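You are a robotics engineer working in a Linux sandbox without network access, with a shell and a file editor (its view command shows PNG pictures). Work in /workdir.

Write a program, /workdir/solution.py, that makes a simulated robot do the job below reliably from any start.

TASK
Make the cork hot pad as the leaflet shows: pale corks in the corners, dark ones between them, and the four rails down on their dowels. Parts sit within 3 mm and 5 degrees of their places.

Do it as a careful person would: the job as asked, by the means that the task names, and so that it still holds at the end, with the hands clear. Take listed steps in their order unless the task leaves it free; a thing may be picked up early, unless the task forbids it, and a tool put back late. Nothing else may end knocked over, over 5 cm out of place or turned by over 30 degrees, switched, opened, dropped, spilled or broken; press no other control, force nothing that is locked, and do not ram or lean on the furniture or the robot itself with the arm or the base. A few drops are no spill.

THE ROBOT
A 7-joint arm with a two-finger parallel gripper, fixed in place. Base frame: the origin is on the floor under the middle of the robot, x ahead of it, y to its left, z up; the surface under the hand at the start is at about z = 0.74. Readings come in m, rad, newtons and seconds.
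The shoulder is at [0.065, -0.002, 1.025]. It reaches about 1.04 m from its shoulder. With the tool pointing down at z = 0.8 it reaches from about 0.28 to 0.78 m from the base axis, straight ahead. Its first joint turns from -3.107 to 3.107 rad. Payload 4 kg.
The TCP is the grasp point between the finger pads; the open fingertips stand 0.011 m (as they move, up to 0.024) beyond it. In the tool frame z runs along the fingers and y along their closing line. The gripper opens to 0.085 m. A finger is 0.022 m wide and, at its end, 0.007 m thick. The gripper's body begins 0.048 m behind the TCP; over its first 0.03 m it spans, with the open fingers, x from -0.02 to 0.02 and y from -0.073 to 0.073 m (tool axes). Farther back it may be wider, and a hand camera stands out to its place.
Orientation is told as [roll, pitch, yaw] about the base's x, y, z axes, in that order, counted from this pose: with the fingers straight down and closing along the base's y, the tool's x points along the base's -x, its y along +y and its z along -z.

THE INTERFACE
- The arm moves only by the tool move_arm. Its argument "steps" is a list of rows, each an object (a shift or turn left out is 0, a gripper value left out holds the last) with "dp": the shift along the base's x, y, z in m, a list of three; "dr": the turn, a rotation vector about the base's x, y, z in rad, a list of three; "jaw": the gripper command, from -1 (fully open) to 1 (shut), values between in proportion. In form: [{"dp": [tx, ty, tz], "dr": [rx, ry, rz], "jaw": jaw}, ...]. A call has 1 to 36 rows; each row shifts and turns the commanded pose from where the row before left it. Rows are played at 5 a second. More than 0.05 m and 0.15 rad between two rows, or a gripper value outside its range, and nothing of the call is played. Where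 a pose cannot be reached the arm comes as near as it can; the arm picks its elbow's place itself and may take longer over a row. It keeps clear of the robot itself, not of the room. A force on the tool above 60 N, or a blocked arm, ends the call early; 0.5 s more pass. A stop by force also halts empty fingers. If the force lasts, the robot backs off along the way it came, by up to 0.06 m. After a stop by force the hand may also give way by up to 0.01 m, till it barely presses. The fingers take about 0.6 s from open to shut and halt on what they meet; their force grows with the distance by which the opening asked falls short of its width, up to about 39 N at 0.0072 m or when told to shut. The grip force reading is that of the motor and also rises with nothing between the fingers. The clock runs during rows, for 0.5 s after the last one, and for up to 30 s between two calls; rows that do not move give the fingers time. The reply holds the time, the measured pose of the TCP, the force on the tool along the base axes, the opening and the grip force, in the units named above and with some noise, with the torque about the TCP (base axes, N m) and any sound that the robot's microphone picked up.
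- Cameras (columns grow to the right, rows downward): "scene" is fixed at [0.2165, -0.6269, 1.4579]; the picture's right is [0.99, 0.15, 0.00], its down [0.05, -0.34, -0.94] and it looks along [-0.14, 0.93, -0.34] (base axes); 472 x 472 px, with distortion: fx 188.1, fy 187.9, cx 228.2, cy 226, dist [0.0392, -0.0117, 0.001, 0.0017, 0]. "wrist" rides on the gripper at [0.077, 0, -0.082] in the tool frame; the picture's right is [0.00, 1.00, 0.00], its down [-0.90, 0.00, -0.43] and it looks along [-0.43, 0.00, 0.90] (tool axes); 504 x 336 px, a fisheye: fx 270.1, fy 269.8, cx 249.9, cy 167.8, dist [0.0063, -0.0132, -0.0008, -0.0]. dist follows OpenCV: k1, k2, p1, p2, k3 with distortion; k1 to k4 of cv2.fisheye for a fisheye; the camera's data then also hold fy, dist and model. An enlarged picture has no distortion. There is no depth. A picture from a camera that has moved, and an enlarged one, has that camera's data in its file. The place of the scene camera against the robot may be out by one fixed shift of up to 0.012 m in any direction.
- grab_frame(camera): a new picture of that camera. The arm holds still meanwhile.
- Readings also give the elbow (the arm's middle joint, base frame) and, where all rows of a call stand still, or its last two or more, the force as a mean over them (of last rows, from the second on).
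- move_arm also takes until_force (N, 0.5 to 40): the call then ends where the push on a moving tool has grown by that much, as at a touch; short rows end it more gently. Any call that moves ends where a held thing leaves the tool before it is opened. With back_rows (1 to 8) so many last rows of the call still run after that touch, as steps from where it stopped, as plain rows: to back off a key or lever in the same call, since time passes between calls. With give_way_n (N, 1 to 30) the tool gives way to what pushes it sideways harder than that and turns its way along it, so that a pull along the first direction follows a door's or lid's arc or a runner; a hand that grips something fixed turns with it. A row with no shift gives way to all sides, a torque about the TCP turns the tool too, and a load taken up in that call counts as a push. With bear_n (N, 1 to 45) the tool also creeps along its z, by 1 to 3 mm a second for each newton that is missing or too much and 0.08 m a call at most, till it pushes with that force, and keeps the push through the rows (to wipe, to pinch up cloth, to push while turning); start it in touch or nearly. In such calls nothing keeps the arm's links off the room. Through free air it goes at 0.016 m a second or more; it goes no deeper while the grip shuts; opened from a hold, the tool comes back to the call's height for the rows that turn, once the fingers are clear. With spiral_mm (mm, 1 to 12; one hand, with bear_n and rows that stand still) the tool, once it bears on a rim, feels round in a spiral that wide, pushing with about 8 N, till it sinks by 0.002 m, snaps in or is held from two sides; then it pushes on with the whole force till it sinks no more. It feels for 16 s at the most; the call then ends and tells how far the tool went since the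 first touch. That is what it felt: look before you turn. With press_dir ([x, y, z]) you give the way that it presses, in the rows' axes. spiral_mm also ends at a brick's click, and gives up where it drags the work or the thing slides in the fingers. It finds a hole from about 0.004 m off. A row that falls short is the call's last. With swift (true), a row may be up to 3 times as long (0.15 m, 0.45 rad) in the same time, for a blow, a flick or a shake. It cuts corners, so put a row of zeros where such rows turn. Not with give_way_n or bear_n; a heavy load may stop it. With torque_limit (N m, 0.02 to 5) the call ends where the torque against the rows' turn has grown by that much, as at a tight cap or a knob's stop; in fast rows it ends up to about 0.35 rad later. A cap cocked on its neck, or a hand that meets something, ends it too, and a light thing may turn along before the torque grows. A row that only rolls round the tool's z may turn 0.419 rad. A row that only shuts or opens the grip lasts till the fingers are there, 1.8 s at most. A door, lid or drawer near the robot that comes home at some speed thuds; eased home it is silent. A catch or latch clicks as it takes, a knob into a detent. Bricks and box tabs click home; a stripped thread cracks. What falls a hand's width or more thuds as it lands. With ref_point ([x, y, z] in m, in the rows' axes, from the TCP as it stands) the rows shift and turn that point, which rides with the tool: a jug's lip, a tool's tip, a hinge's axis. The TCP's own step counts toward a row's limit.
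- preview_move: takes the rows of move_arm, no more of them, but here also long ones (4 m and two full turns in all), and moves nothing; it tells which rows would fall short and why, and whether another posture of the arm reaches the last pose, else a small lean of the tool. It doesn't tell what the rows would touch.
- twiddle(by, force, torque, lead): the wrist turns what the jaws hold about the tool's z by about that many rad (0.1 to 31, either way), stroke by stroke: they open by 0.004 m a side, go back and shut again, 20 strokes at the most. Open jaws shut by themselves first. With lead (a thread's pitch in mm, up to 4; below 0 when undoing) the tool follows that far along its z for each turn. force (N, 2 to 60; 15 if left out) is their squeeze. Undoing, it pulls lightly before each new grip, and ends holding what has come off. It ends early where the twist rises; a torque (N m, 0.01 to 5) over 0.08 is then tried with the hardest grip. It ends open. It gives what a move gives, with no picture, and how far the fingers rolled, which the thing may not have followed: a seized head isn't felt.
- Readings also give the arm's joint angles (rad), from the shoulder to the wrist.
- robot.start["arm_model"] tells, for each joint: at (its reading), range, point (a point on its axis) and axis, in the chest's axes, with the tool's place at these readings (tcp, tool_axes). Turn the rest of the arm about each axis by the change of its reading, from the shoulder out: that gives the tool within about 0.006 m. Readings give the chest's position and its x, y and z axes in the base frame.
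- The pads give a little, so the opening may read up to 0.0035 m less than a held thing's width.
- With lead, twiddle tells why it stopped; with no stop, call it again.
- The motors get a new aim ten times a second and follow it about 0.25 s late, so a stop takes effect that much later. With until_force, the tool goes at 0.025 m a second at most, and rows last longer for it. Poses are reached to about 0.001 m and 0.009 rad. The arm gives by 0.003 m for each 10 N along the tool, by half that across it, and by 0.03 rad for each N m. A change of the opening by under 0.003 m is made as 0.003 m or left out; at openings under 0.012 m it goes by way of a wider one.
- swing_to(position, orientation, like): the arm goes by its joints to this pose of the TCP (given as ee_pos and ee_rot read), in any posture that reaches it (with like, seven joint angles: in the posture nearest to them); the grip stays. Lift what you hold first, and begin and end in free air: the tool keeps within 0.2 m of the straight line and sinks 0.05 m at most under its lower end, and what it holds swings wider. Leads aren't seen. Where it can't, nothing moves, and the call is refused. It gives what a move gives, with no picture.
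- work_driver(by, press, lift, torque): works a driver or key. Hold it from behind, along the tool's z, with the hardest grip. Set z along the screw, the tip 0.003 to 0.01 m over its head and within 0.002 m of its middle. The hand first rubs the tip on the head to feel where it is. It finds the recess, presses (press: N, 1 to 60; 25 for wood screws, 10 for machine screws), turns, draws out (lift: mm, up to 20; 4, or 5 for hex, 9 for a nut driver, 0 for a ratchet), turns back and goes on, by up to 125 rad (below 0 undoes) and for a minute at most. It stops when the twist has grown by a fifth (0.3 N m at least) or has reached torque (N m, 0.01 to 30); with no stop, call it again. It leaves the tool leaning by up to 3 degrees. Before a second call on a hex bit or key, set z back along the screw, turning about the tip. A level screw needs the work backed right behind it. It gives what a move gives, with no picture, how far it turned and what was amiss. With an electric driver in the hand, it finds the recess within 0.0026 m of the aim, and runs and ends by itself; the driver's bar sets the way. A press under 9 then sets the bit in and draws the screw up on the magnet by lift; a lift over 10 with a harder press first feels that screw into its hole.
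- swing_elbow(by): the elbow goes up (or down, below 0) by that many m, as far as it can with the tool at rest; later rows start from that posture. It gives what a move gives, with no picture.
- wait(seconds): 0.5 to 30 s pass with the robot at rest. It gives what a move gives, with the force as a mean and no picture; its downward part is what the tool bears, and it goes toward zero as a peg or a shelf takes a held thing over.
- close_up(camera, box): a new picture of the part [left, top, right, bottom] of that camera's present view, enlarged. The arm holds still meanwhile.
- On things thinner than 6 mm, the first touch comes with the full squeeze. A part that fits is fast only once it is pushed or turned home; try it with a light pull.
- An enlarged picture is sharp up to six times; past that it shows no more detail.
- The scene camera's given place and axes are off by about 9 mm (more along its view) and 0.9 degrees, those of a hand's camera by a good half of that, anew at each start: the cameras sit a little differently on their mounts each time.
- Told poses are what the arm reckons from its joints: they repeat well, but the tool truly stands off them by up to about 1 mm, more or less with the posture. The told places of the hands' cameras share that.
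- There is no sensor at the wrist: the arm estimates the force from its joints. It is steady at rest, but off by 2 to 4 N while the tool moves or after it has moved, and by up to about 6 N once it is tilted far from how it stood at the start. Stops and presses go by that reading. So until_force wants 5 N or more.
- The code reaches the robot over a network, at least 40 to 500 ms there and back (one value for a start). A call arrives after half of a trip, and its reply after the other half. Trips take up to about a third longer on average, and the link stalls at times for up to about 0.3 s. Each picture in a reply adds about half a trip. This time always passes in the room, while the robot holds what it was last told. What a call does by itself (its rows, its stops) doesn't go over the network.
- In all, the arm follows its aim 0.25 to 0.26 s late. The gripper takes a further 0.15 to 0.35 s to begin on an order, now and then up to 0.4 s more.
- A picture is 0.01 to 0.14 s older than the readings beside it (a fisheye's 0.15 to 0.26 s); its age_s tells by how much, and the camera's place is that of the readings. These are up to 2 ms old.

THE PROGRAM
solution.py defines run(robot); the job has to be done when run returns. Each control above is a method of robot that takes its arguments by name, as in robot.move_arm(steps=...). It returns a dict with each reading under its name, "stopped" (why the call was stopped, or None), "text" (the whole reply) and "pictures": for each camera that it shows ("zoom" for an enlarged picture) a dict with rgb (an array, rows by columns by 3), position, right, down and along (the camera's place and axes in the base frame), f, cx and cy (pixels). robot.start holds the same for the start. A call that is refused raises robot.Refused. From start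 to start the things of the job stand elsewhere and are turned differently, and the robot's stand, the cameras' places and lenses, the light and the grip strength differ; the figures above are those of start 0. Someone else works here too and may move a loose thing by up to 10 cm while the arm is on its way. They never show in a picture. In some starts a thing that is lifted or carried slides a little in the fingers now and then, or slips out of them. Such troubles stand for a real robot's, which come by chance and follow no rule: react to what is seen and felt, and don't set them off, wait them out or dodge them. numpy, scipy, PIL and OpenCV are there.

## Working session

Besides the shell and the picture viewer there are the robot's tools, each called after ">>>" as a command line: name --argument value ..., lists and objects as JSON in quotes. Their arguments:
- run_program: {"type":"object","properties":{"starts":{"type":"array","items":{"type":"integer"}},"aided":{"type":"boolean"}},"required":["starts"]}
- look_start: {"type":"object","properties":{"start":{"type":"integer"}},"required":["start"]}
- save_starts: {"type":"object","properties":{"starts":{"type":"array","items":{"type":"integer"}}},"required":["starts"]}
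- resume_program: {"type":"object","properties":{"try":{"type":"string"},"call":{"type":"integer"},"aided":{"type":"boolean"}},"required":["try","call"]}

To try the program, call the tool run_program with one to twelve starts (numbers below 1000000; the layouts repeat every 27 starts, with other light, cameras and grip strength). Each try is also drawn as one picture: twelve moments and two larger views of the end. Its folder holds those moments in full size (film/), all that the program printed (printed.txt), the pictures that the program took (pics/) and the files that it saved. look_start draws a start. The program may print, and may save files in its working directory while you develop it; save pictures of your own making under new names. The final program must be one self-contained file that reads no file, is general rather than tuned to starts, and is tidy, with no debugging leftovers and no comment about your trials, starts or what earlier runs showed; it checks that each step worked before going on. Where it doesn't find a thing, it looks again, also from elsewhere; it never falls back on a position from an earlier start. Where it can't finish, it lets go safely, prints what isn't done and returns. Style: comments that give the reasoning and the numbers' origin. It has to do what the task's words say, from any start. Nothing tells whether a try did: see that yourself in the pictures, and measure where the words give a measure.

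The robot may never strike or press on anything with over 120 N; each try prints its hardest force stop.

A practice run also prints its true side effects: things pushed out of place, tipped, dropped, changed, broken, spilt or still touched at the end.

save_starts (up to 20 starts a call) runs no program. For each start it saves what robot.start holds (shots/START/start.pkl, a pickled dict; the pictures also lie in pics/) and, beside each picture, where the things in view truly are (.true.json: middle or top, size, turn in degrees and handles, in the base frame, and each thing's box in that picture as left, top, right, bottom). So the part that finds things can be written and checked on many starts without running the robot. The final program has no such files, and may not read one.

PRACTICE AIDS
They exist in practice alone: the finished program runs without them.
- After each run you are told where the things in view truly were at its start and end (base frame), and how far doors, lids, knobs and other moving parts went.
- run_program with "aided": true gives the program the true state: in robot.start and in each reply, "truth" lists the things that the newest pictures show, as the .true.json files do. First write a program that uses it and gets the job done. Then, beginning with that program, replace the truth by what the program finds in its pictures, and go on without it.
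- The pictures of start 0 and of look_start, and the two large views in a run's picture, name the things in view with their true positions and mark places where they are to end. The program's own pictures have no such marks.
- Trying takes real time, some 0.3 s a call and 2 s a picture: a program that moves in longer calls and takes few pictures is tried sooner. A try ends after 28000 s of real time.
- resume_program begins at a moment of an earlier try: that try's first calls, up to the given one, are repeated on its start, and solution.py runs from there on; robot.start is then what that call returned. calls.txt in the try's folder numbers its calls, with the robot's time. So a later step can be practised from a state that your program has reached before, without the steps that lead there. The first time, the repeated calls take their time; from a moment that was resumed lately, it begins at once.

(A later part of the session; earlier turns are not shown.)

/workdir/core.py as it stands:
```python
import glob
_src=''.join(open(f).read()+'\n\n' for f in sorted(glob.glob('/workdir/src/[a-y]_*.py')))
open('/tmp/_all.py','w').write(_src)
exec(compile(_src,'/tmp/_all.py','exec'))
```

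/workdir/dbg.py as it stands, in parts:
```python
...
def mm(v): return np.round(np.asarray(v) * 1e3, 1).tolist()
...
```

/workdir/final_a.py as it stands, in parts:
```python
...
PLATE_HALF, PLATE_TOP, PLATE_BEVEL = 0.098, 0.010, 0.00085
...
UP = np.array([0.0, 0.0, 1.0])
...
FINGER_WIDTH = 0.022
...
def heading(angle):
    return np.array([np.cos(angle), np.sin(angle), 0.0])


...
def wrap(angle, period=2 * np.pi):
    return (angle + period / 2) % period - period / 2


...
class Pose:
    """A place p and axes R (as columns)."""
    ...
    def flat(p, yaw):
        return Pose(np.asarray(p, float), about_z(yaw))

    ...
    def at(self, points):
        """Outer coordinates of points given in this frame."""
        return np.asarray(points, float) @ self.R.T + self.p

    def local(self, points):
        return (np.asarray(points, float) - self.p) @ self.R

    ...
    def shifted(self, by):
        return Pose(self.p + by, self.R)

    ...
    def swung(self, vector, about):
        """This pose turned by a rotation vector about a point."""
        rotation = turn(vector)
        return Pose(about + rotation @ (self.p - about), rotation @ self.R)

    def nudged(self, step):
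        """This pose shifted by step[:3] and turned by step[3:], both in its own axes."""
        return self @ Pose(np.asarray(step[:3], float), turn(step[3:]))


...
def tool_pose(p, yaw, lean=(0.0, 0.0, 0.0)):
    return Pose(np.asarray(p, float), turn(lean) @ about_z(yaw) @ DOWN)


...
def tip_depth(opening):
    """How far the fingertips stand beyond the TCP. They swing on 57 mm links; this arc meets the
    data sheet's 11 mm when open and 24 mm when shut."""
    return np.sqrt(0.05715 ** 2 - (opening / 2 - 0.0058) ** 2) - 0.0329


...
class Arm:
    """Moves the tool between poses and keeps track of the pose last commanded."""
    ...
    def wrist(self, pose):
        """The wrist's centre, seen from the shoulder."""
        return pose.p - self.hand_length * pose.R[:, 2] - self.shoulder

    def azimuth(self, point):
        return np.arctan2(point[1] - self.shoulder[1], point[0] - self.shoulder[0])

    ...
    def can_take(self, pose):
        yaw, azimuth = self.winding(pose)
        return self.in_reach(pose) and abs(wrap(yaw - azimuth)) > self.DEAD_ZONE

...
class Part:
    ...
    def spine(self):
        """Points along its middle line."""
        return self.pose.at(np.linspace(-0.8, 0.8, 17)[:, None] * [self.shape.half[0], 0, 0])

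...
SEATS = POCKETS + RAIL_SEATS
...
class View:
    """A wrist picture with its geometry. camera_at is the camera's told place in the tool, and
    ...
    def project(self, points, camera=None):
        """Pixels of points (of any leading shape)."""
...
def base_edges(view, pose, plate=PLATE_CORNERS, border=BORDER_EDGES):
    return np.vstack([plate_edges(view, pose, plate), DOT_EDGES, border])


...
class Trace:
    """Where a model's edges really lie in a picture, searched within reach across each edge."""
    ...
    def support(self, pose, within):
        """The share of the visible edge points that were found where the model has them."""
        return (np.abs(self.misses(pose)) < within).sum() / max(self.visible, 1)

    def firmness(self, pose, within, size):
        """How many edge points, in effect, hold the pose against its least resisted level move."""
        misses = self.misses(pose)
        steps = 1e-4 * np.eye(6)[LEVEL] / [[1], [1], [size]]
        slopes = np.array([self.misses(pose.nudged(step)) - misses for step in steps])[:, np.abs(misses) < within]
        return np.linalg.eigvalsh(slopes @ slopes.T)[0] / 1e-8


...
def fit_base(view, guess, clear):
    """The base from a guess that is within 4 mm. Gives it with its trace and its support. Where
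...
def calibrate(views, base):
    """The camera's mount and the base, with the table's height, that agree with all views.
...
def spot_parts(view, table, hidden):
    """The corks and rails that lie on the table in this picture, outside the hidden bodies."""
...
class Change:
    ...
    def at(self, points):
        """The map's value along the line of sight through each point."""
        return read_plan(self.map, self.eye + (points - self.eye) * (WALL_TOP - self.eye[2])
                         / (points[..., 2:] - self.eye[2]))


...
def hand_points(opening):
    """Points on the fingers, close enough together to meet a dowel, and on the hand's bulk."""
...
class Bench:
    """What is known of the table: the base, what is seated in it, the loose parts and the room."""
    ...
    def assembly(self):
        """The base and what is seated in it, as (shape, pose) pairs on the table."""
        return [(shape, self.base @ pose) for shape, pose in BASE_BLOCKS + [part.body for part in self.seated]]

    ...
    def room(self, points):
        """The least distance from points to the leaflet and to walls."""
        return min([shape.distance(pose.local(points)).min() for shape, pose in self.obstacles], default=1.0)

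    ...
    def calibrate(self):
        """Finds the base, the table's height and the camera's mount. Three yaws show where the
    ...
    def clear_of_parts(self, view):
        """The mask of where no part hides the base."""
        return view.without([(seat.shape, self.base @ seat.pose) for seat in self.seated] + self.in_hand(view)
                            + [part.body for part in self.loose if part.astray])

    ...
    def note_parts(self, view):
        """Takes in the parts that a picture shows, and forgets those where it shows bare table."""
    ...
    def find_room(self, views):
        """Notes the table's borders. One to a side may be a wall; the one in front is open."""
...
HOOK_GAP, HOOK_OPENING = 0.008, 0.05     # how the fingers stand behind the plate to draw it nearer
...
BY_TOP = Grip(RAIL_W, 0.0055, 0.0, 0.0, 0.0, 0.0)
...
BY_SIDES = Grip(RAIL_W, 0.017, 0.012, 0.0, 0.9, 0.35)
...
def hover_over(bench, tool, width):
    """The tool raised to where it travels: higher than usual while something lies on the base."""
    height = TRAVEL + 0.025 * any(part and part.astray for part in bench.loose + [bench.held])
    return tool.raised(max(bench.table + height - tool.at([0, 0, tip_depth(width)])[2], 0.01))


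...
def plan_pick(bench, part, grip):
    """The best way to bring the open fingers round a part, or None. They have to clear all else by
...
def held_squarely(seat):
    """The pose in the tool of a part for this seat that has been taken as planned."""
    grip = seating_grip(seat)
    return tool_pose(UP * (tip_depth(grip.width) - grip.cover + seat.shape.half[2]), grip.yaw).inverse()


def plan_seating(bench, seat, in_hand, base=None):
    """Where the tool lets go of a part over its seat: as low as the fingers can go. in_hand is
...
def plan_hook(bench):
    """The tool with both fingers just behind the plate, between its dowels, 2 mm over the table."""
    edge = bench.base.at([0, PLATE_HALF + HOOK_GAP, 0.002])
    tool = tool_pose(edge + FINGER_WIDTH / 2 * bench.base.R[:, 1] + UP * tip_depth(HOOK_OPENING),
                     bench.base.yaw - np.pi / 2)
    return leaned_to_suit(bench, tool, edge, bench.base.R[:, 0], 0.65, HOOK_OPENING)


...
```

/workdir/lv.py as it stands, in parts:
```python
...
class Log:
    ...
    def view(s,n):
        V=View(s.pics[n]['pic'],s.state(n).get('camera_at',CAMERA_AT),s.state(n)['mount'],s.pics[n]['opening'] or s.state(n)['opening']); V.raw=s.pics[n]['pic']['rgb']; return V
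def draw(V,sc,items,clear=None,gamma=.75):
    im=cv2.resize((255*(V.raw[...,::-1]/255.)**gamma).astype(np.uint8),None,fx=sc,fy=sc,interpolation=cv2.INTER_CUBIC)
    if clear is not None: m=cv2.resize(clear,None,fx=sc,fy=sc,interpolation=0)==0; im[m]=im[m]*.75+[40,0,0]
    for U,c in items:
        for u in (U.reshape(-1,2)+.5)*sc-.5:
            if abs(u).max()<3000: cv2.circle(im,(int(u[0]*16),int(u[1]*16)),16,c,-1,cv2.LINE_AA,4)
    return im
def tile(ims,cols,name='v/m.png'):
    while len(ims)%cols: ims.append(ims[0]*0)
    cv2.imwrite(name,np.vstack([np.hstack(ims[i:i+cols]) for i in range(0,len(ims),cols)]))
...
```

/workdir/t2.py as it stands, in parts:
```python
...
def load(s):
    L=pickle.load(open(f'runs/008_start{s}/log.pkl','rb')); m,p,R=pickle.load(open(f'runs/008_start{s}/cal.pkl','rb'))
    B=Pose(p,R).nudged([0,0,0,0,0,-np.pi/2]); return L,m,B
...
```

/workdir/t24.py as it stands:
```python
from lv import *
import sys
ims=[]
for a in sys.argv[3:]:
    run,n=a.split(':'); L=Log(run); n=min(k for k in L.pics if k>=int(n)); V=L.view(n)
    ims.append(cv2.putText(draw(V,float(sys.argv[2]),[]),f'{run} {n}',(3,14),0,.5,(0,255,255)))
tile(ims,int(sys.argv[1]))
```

```bash
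cd /workdir && cat > rp.py <<'Q'
# rebuild the bench of a run without a log from its saved pictures
from lv import *
import json
from PIL import Image
def pic(run,n):
    d=glob.glob(f'runs/{run}*')[0]; f=f'{d}/pics/{n:03d}_wrist'
    p=json.load(open(f+'.json')); p['rgb']=np.array(Image.open(f+'.png').convert('RGB')); return p
def nums(run): return sorted(int(f.split('/')[-1][:3]) for f in glob.glob(glob.glob(f'runs/{run}*')[0]+'/pics/*_wrist.png'))
def vw(run,n,mount,opening=.085):
    p=pic(run,n); V=View(p,np.array([.0769,0,-.0816]),mount,opening); V.raw=p['rgb']; return V
def rebuild(run,start,guess,first=3,count=8):
    N=nums(run)
    class R: pass
    R.start=pickle.load(open(f'shots/{start%27}/start.pkl','rb'))
    b=Bench(None,Arm(R)); views=[vw(run,n,np.zeros(6)) for n in N[first:first+count]]
    b.mount,b.base,sup=calibrate(views,guess); print('support',sup,mm(b.base.p),np.degrees(b.base.yaw))
    sv=[vw(run,n,b.mount) for n in N[first+count:first+count+5]]
    for v in sv: b.note_parts(v)
    b.find_room(views+sv); return b,views+sv
Q
cat > t34.py <<'Q'
from rp import *
b,vs=rebuild('029_start135',135,Pose.flat([.487,.484,.74],np.radians(-46)))
for s,p in b.obstacles: print(mm(s.half),mm(b.base.local(p.p)))
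s,p=b.obstacles[-1]; e=p.nudged([-.15,0,-.15,0,0,0]); print('leaflet edge',mm(b.base.local(e.p)),np.degrees(e.yaw-b.base.yaw))
b.seated=SEATS[:17]
seat=SEATS[17]; toward=-b.base.R[:,1]
print('needed',next((pull for pull in np.arange(0,.2,.002) if plan_seating(b,seat,held_squarely(seat),b.base.shifted(toward*pull))),None), plan_hook(b))
edge=b.base.at([0,PLATE_HALF+HOOK_GAP,.002]); tool=tool_pose(edge+FINGER_WIDTH/2*b.base.R[:,1]+UP*tip_depth(HOOK_OPENING),b.base.yaw-np.pi/2)
ax=b.base.R[:,0]; ax=ax*np.sign(ax@np.cross(heading(b.arm.azimuth(edge)),UP))
for lean in np.arange(0,.9,.1):
    q=tool.swung(ax*lean,edge); print(round(lean,2),round(np.linalg.norm(b.arm.wrist(q)),3),b.arm.can_take(q),b.arm.can_take(hover_over(b,q,HOOK_OPENING)),mm(b.room(q.at(hand_points(HOOK_OPENING)))))
for d in sorted(glob.glob('runs/02[58]_*')+glob.glob('runs/030*')):
    L=Log(d[5:]); e=L.first; B=Pose(*e['base']); h,p,R=e['obstacles'][-1]; q=Pose(p,R).nudged([-.15,0,-.15,0,0,0])
    print(d[5:],int(d.split('start')[1])%27,mm(B.local(q.p)[:2]),round(np.degrees(wrap(q.yaw-B.yaw))),round(2*h[1],3),end=' | ')
pts=[]
s,p=b.obstacles[-1]; e=p.nudged([-.15,0,-.15,0,0,0]); line=e.at(np.linspace(-1,1,60)[:,None]*[0,s.half[1],0])
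tile([draw(v,1,[(v.project(line),(0,0,255))]) for v in (vs[2],vs[4],vs[7],vs[9],vs[10],vs[11])],3)
Q
python3 t34.py
```

```text
support 0.7639751552795031 [487.6, 484.1, 740.6] -45.795219050647646
[500.0, 1500.0, 1500.0] [-932.0, -7.1, 0.0]
[150.0, 221.0, 250.0] [-2.7, 354.7, 65.6]
leaflet edge [31.5, 155.9, 0.0] 99.78240703180728
needed 0.022 (Pose(p=array([0.57, 0.56, 0.77]), R=array([[ 0.69,  0.7 ,  0.18],
       [ 0.67, -0.72,  0.18],
       [ 0.26,  0.  , -0.97]])), np.float64(0.26))
0.0 0.764 False False -24.6
0.1 0.731 False False -12.4
0.2 0.699 True True 0.3
0.3 0.666 True True 13.4
0.4 0.634 True True 21.2
0.5 0.604 True True 23.0
0.6 0.575 True True 24.8
0.7 0.548 True True 26.8
0.8 0.525 True True 28.8
025_start108 0 [31.6, 155.5] 100 0.442 | 025_start109 1 [15.1, 185.8] 94 0.445 | 025_start110 2 [-65.6, 175.3] 80 0.448 | 025_start113 5 [-70.1, 173.6] 78 0.451 | 025_start115 7 [29.9, 143.3] 86 0.442 | 025_start117 9 [-74.4, 162.7] 90 0.445 | 025_start118 10 [5.1, 188.1] 81 0.442 | 025_start119 11 [-117.9, 202.4] 79 0.451 | 025_start120 12 [0.6, 149.1] 84 0.445 | 028_start111 3 [58.4, 156.2] 87 0.442 | 028_start112 4 [72.6, 155.2] 88 0.439 | 028_start114 6 [65.1, 162.8] 92 0.442 | 028_start121 13 [-66.0, 181.1] 91 0.445 | 028_start122 14 [-8.2, 156.1] 93 0.445 | 028_start123 15 [105.1, 171.1] 92 0.439 | 028_start125 17 [-137.5, 171.3] 82 0.454 | 028_start126 18 [-8.0, 163.0] 90 0.439 | 030_start133 25 [-39.6, 139.9] 88 0.442 | 030_start135 0 [35.7, 181.6] 101 0.439 | 
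```

View /workdir/v/m.png

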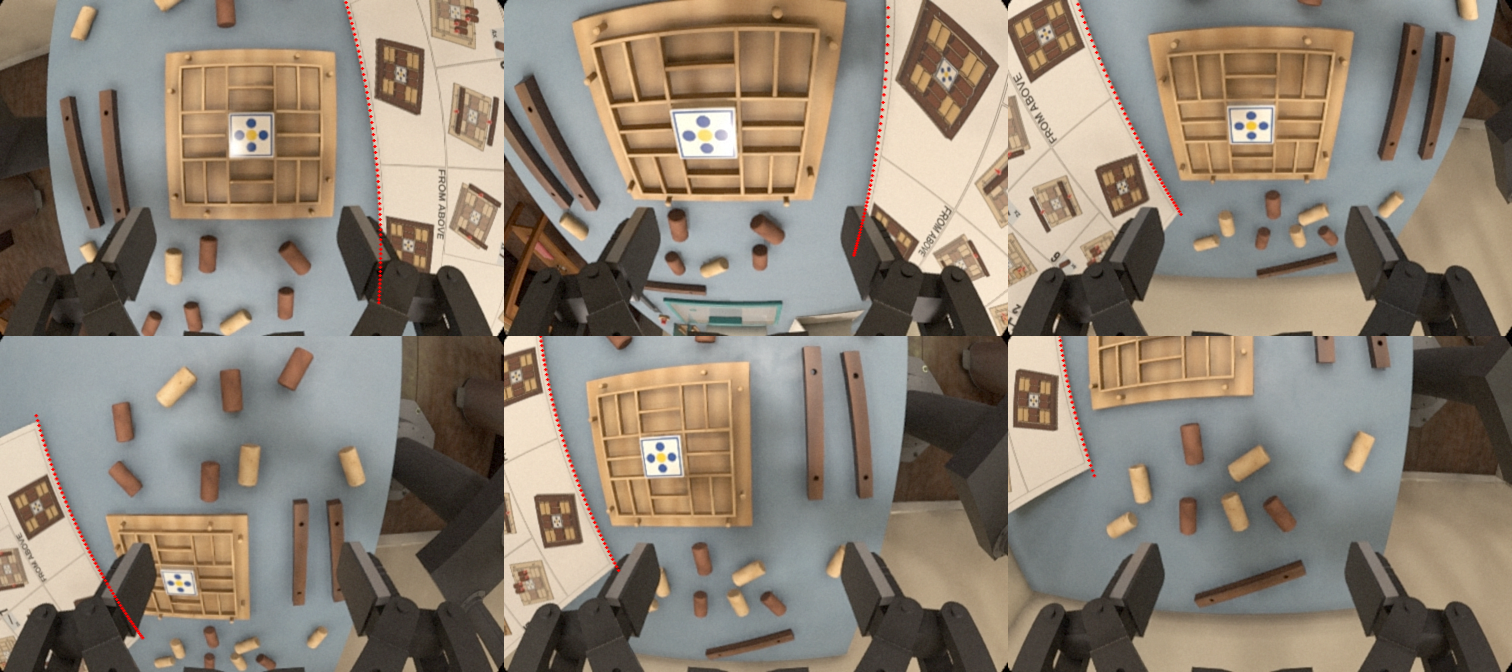

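```bash
cd /workdir && cat > t35.py <<'Q'
from rp import *
import builtins
run='029_start135'
b,vs=rebuild(run,135,Pose.flat([.487,.484,.74],np.radians(-46)))
b.seated=SEATS[:17]; b.loose=[]
N=nums(run); print(N[-16:]); ims=[]
for n in N[-14:]:
    v=vw(run,n,b.mount,.05 if abs(vw(run,n,b.mount).tool.p[2]-.82)<.03 else .085); clear=b.clear_of_parts(v)
    pose,tr,sup=fit_base(v,b.base,clear); f=tr.firmness(pose,.0008,PLATE_HALF)
    print(n,round(v.tool.p[2],3),tr.visible,round(sup,2),round(f,2),mm(b.base.local(pose.p)),round(np.degrees(pose.yaw-b.base.yaw),2))
    if n in N[-4:]:
        e=base_edges(v,pose); ims.append(draw(v,1.4,[(v.project(pose.at(e[:,:3])),(0,0,255)),(tr.pixels,(0,255,0))],clear))
tile(ims,2)
Q
python3 t35.py; for r in 025_start108 025_start110 025_start115 028_start114 028_start123 028_start125 030_start133; do grep -B1 " drawn " runs/$r/log.txt | grep track | cut -c1-90; done
```

```text
support 0.7639751552795031 [487.6, 484.1, 740.6] -45.795219050647646
[432, 434, 446, 448, 450, 452, 454, 457, 459, 461, 463, 465, 467, 469, 471, 473]
446 0.929 267 0.97 41.56 [0.1, 0.0, 0.0] 0.04
448 0.928 265 0.95 39.91 [0.2, -0.2, 0.0] -0.01
450 0.82 88 0.61 9.59 [-0.2, 0.6, 0.0] -0.04
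452 0.972 272 0.93 46.31 [0.5, -0.2, 0.0] 0.03
454 0.86 211 0.98 20.44 [-0.1, 0.1, 0.0] -0.09
457 0.82 88 0.58 9.23 [-0.1, 1.0, 0.0] -0.04
459 0.972 271 0.96 46.7 [0.4, -0.2, 0.0] 0.03
461 0.861 211 0.98 20.45 [-0.2, 0.2, 0.0] -0.04
463 0.821 93 0.59 9.97 [-0.4, 0.6, 0.0] -0.05
465 0.973 272 0.96 46.87 [0.2, -0.2, 0.0] 0.03
467 0.86 211 0.98 20.45 [0.1, 0.3, 0.0] -0.02
469 0.82 88 0.62 9.85 [-0.6, 0.7, 0.0] 0.03
471 0.972 272 0.94 46.77 [0.3, -0.4, 0.0] 0.02
473 0.86 211 0.98 20.47 [0.0, 0.2, 0.0] -0.07
401 t661.5 track (75, 0.73, 9.6) ([-0.6, 0.3, 0.0], -0.0)
405 t740.3 track (109, 0.96, 12.9) ([0.6, -0.0, 0.0], 0.12)
416 t759.0 track (149, 0.91, 16.7) ([0.2, 0.0, 0.0], 0.06)
405 t670.1 track (138, 0.94, 14.6) ([0.6, -1.0, 0.0], -0.04)
389 t673.1 track (98, 0.79, 11.7) ([-0.2, -0.2, 0.0], 0.02)
417 t683.2 track (142, 0.87, 14.5) ([-0.4, 0.1, 0.0], 0.05)
428 t698.4 track (142, 0.84, 14.8) ([0.0, -0.1, 0.0], 0.08)
408 t622.7 track (62, 0.71, 5.0) ([-0.4, 0.6, 0.0], -0.03)
422 t819.5 track (61, 0.82, 3.7) ([1.0, -1.1, 0.0], 0.04)
433 t838.2 track (75, 0.89, 9.7) ([0.5, 0.3, 0.0], 0.1)
```

View /workdir/v/m.png

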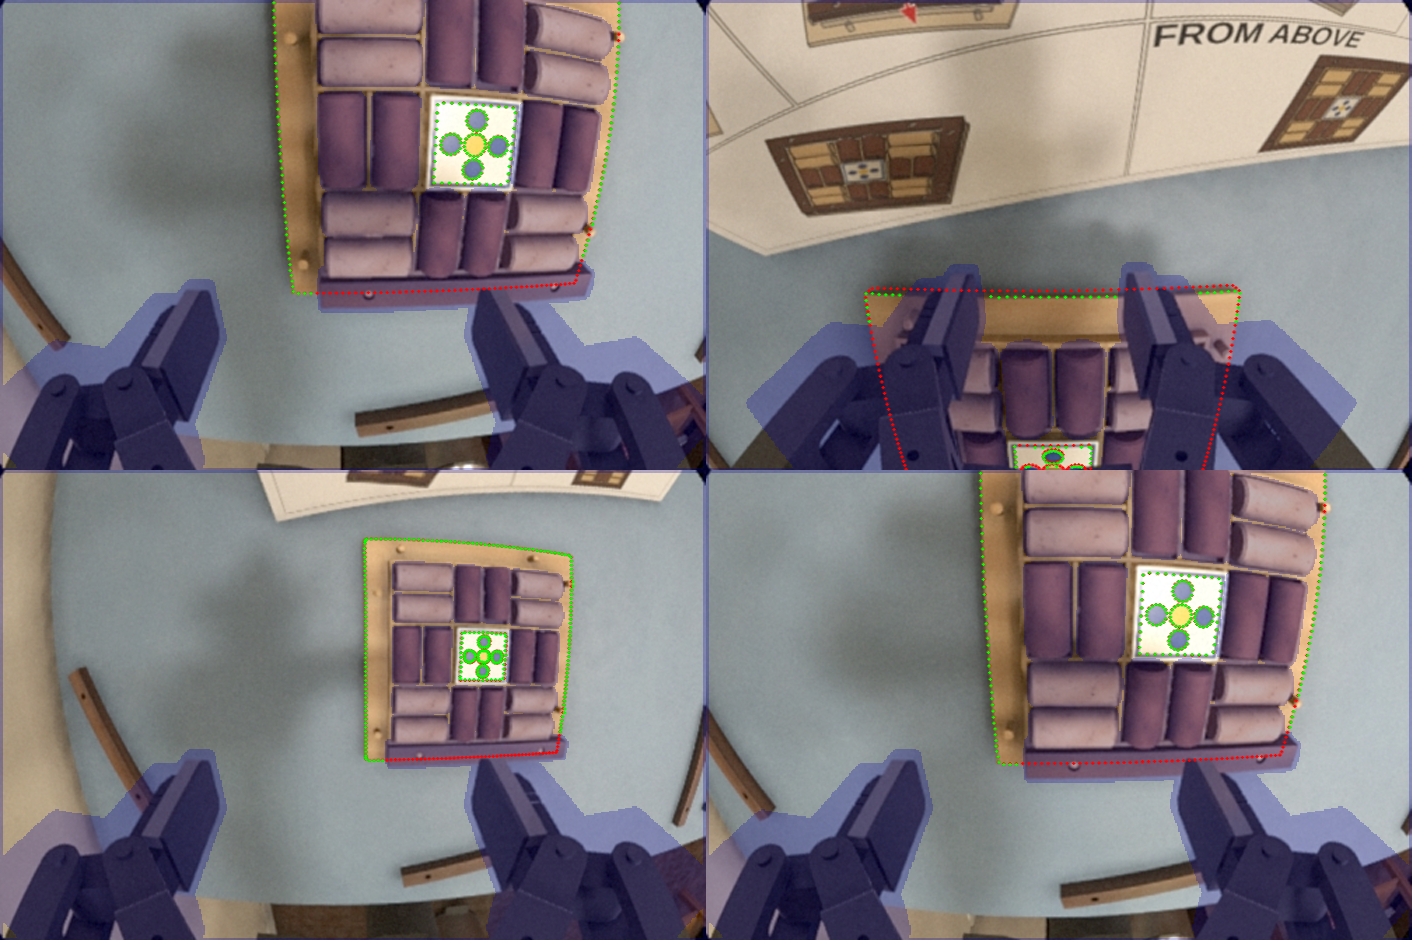

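```bash
cd /workdir && cat > t36.py <<'Q'
from rp import *
run='029_start133'
b,vs=rebuild(run,133,Pose.flat([.561,.392,.74],np.radians(-46)))
print('borders',[mm(b.base.local(q.p)[:2])+[round(np.degrees(wrap(q.yaw-b.base.yaw)),1)] for q in b.borders])
wall=b.borders[0] if len(b.borders)==2 else b.borders[1]
b.base=Pose.flat([.553,.386,b.table],np.radians(-45.7)); b.seated=SEATS[:19]; b.loose=[]
N=nums(run); ims=[]
for n in N[-30:]:
    v=vw(run,n,b.mount); ps=spot_parts(v,b.table,b.assembly())
    if ps: print(n,round(v.tool.p[2],3),[(p.kind,mm(p.pose.p[:2]),round(np.degrees(p.pose.yaw))) for p in ps])
    if n in (582,592,612,615,627,629): ims.append(cv2.putText(draw(v,1,[(v.project(p.spine()),(0,0,255)) for p in ps]+[(v.project(wall.at(np.linspace(-.4,.4,60)[:,None]*[0,1,0])),(0,255,0))]),str(n),(3,14),0,.5,(0,255,255)))
tile(ims,3)
r=Part('rail',Pose.flat([.299,.709,b.table+.008],np.radians(51))); print('from wall',mm(wall.local(r.pose.at([[-.088,0,0],[0,0,0],[.088,0,0]]))[:,0]),plan_pick(b,r,BY_TOP),plan_pick(b,r,BY_SIDES))
pickle.dump((b.base.p,b.base.R,b.mount,[(s.half,q.p,q.R) for s,q in b.obstacles],[(q.p,q.R) for q in b.borders]),open('b133.pkl','wb'))
Q
python3 t36.py
```

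```text
support 0.7732919254658385 [560.1, 392.6, 740.1] -45.62370970972496
borders [[-448.0, 0.0, np.float64(-0.0)], [-0.0, -273.8, np.float64(90.7)]]
550 0.928 [('rail', [320.8, 689.8], 50)]
552 0.928 [('rail', [706.4, 126.1], 49)]
554 0.928 [('rail', [321.1, 689.8], 50)]
557 0.928 [('rail', [706.5, 126.3], 48)]
559 0.824 [('rail', [706.4, 126.5], 48)]
563 0.774 [('rail', [706.3, 126.6], 48)]
580 0.928 [('rail', [320.8, 689.9], 50)]
584 0.823 [('rail', [321.0, 690.0], 51)]
608 0.975 [('rail', [299.2, 709.4], 51)]
629 0.976 [('rail', [299.1, 709.2], 51)]
from wall [49.4, 39.3, 29.1] None None
```

View /workdir/v/m.png

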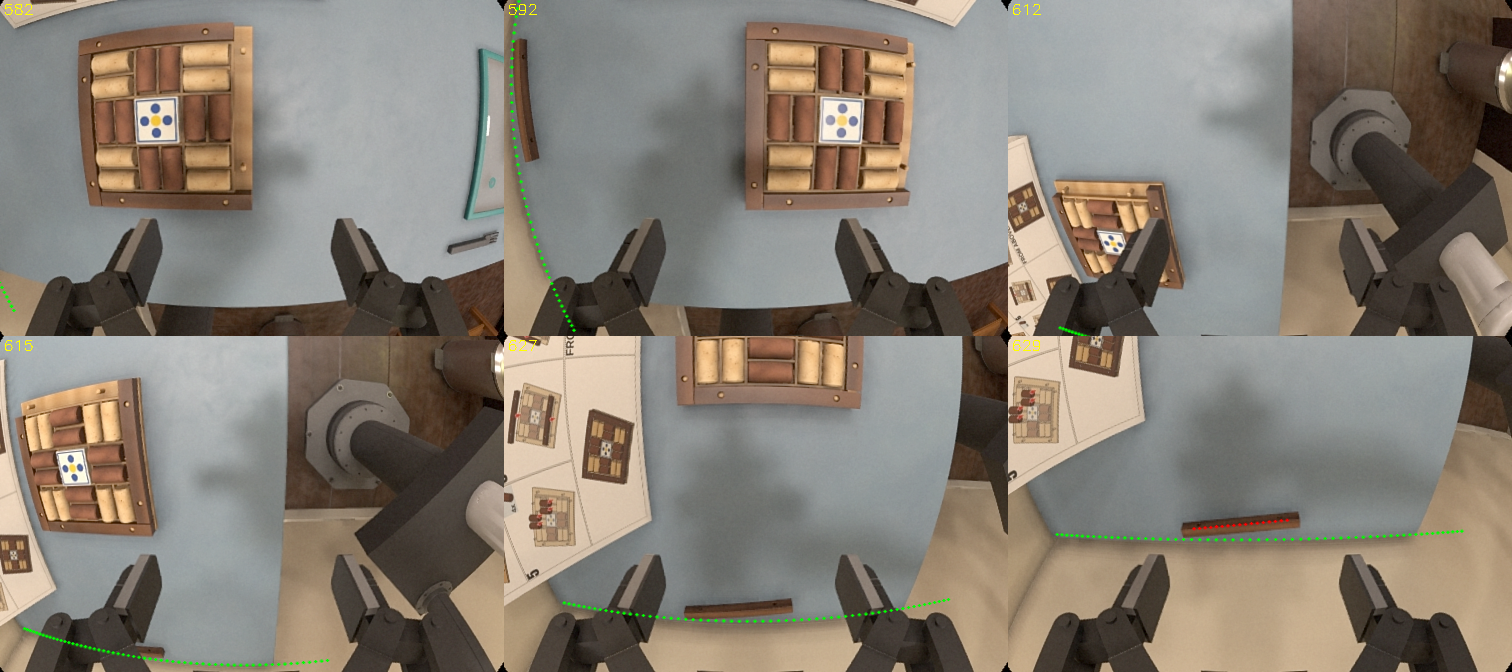

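```bash
cd /workdir && cat > t37.py <<'Q'
from rp import *
import re
from multiprocessing import Pool
def truth(s):
    f=glob.glob(f'shots/{s%27}/pics/*scene.true.json')[0]; return json.load(open(f))
def one(d):
    run=d[5:]; s=int(d.split('start')[1]); L=Log(run); e=L.first; B=Pose(*e['base'])
    ns=[n for n in sorted(L.pics) if n<e['n']]
    vs=[L.view(n) for n in ns]
    cal=vs[-15:-7]
    sup=[Trace(v,B,base_edges(v,B),.001).support(B,.0007) for v in cal]
    try:
        for v in cal: v.camera=v.told
        m=calibrate(cal,B)[2]
    except Exception as x: m=-1
    txt=open(d+'/log.txt').read()
    tr=[float(x) for x in re.findall(r'track \(\d+, ([\d.]+),',txt)]
    jumps=[(n,x) for n,x in re.findall(r'(\d+) t[\d.]+ track .*?\(\[([^\]]*)\]',txt) if np.linalg.norm(eval(x))>3]
    nom=np.array([t for t in (lambda T: T if isinstance(T,list) else T['things'])(truth(s)) if 'base' in t['name']][0]['middle'][:2])
    return f"{run} L{s%27} n{len(ns)} cal {m:.2f} low {np.round(sorted(tr)[:3],2)} moved {mm((B.local([*nom,B.p[2]])*-1)[:2])} {jumps}"
if __name__=='__main__':
    for r in Pool(4).map(one,sorted(glob.glob('runs/02[458]_*')+glob.glob('runs/030*'))): print(r)
Q
python3 t37.py 2>&1 | tail -26 | cut -c1-190; grep -E -B6 -A3 " drawn " runs/025_start115/log.txt | grep -E "stop|drawn|track" | cut -c1-120 | head -12
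```

```text
multiprocessing.pool.RemoteTraceback: 
"""
Traceback (most recent call last):
  File "/workdir/t37.py", line 19, in one
    nom=np.array([t for t in (lambda T: T if isinstance(T,list) else T['things'])(truth(s)) if 'base' in t['name']][0]['middle'][:2])
                 ~~~~~~~~~~~~~~~~~~~~~~~~~~~~~~~~~~~~~~~~~~~~~~~~~~~~~~~~~~~~~~~~~~~~~~~~~~~~~~~~~~~~~~~~~~~~~~~~~~~~~^^^^^^^^^^
KeyError: 'middle'
"""

The above exception was the direct cause of the following exception:

Traceback (most recent call last):
  File "/workdir/t37.py", line 22, in <module>
    for r in Pool(4).map(one,sorted(glob.glob('runs/02[458]_*')+glob.glob('runs/030*'))): print(r)
             ~~~~~~~~~~~^^^^^^^^^^^^^^^^^^^^^^^^^^^^^^^^^^^^^^^^^^^^^^^^^^^^^^^^^^^^^^^^
KeyError: 'middle'
387 t643.9 stop move_arm stopped in row 8: the force on the tool changed by as much as was asked; the commanded pose now
392 t651.0 track (268, 0.99, 43.4) ([0.6, 0.0, 0.0], -0.06)
392 t651.0 track (265, 0.98, 40.0) ([-0.5, 0.0, 0.0], 0.02)
394 t653.6 track (66, 0.79, 4.9) ([0.6, -1.6, 0.0], 0.18)
396 t660.4 stop move_arm stopped in row 9: the force on the tool changed by as much as was asked; the commanded pose now
399 t662.7 drawn (0.039, 0.29) [0.2, 109.7, 80.7] 50.0
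403 t667.4 track (269, 0.99, 43.9) ([0.1, 3.5, 0.0], -0.05)
403 t667.4 track (267, 0.98, 41.4) ([-0.3, 0.0, 0.0], 0.1)
405 t670.1 track (138, 0.94, 14.6) ([0.6, -1.0, 0.0], -0.04)
410 t677.9 drawn (0.017, 0.14) [0.5, 109.9, 81.5] 50.0
414 t682.7 track (269, 0.99, 43.9) ([-0.6, 2.2, 0.0], 0.4)
414 t682.7 track (266, 0.99, 41.2) ([0.1, -0.3, 0.0], 0.04)
```

```bash
cd /workdir && python3 -c "
import json,glob
T=json.load(open(glob.glob('shots/3/pics/*scene.true.json')[0])); print(str(T)[:420])"; sed -i "s/\]\[0\]\['middle'\]\[:2\])/][0].get('middle_m',None)[:2])/" t37.py
```

```text
{'time_s': 0.0, 'things': [{'name': 'hot pad base', 'centre': [0.431, 0.426, 0.754], 'size': [0.196, 0.196, 0.028], 'yaw': -43.0, 'tilt': 0, 'foot_top_z': [0.74, 0.768], 'box': [183, 321, 232, 349]}, {'name': 'frame rail', 'centre': [0.302, 0.344, 0.748], 'size': [0.176, 0.018, 0.016], 'yaw': -46.0, 'tilt': 0, 'foot_top_z': [0.74, 0.756], 'box': [172, 339, 201, 355]}, {'name': 'frame rail', 'centre': [0.333, 0.23, 0.
```

```bash
cd /workdir && sed -i "s/\.get('middle_m',None)/['centre']/" t37.py && python3 t37.py 2>&1 | tail -26 | cut -c1-170
```

```text
024_start16 L16 n17 cal 0.77 low [0.81 0.89 0.91] moved [-0.6, -2.2] []
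024_start25 L25 n27 cal 0.77 low [0.69 0.78 0.81] moved [-0.1, -1.1] []
024_start61 L7 n17 cal 0.76 low [0.69 0.77 0.79] moved [1.3, -0.3] [('587', '-0.2, 3.1, 0.0')]
024_start89 L8 n17 cal 0.80 low [0.79 0.83 0.86] moved [0.5, 0.5] []
025_start108 L0 n17 cal 0.78 low [0.73 0.85 0.88] moved [0.8, -0.1] []
025_start109 L1 n17 cal 0.90 low [0.82 0.95 0.95] moved [1.2, 0.5] []
025_start110 L2 n17 cal 0.85 low [0.79 0.82 0.84] moved [-1.7, 2.1] []
025_start113 L5 n17 cal 0.74 low [0.85 0.85 0.86] moved [-0.9, 0.8] []
025_start115 L7 n17 cal 0.79 low [0.79 0.85 0.91] moved [-0.4, 1.0] [('403', '0.1, 3.5, 0.0')]
025_start117 L9 n17 cal 0.76 low [0.84 0.87 0.9 ] moved [-0.1, 0.4] []
025_start118 L10 n17 cal 0.72 low [0.79 0.86 0.88] moved [0.6, -0.3] []
025_start119 L11 n17 cal 0.77 low [0.84 0.88 0.88] moved [1.2, 0.3] []
025_start120 L12 n17 cal 0.76 low [0.8  0.83 0.85] moved [0.5, -1.0] []
028_start111 L3 n17 cal 0.78 low [0.82 0.83 0.84] moved [1.1, 0.1] []
028_start112 L4 n17 cal 0.76 low [0.78 0.87 0.92] moved [-0.6, -1.8] []
028_start114 L6 n17 cal 0.77 low [0.79 0.85 0.9 ] moved [0.0, -0.8] []
028_start121 L13 n17 cal 0.73 low [0.8  0.82 0.84] moved [-1.2, -1.3] []
028_start122 L14 n27 cal 0.72 low [0.8  0.83 0.88] moved [0.0, 0.4] []
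028_start123 L15 n27 cal 0.81 low [0.84 0.87 0.9 ] moved [0.7, 0.6] []
028_start125 L17 n19 cal 0.81 low [0.57 0.71 0.8 ] moved [-0.9, -0.9] [('396', '-0.3, -3.7, 0.0'), ('400', '2.8, 3.2, 0.0'), ('402', '0.2, -3.5, 0.0')]
028_start126 L18 n17 cal 0.78 low [0.8  0.87 0.9 ] moved [-1.0, -0.8] []
030_start133 L25 n17 cal 0.78 low [0.81 0.82 0.83] moved [-1.3, 0.0] []
030_start135 L0 n27 cal 0.77 low [0.89 0.93 0.94] moved [-7.4, -24.8] []
```

```bash
cd /workdir && cat > t38.py <<'Q'
from rp import *
for run in ('024_start25','028_start122','028_start123','030_start135'):
    L=Log(run); e=L.first; B=Pose(*e['base']); ns=[n for n in sorted(L.pics) if n<e['n']]
    vs=[L.view(n) for n in ns[2:10]]
    for v in vs: v.camera=v.told
    m,b,s=calibrate(vs,B); print(run,round(s,2),[round(Trace(v,b,base_edges(v,b),.001).support(b,.0007),2) for v in vs],mm(B.local(b.p)),mm(m-e['mount']))
Q
python3 t38.py | sed 's/np.float64//g'; awk '$1>=384 && $1<=409' runs/028_start125/log.txt | cut -c1-135; python3 t24.py 3 1 028_start125:393 028_start125:396 028_start125:400
```

```text
024_start25 0.32 [(0.32), (0.94), (0.94), (0.97), (0.87), (0.98), (0.94), (0.76)] [0.1, 0.0, -0.3] [-0.6, 0.3, 0.2, 1.3, 2.5, -1.3]
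028_start122 0.65 [(0.98), (0.98), (0.96), (0.98), (0.88), (0.98), (0.89), (0.65)] [0.1, -0.1, 0.2] [-0.2, 0.2, -0.3, 0.1, 0.3, 1.3]
028_start123 0.6 [(0.98), (0.98), (0.95), (0.97), (0.59), (0.98), (0.99), (0.75)] [-0.4, -0.3, -0.2] [0.3, -0.4, 0.2, -0.9, -0.4, -2.1]
030_start135 0.13 [(0.13), (0.15), (0.93), (0.98), (0.86), (0.13), (0.65), (0.57)] [3.8, 12.9, -1.2] [-12.7, -4.5, -0.7, -2.4, 0.8, -0.7]
389 t598.1 stop move_arm stopped in row 9: the force on the tool changed by as much as was asked; the commanded pose now lies on the ro
389 t598.1 touched 0.1 8.0 F [-2.  -1.6  1.7]
394 t604.9 track (268, 0.99, 43.2) ([-0.1, 0.0, 0.0], -0.06)
394 t604.9 track (265, 0.97, 39.1) ([-0.4, 0.3, 0.0], -0.1)
396 t607.1 track (58, 0.57, 3.4) ([-0.3, -3.7, 0.0], -0.07)
400 t612.8 track (208, 0.98, 24.4) ([2.8, 3.2, 0.0], 0.03)
402 t614.8 track (48, 0.85, 3.9) ([0.2, -3.5, 0.0], 0.02)
406 t620.6 track (215, 0.98, 23.5) ([0.9, 2.7, 0.0], -0.09)
408 t622.7 track (62, 0.71, 5.0) ([-0.4, 0.6, 0.0], -0.03)
```

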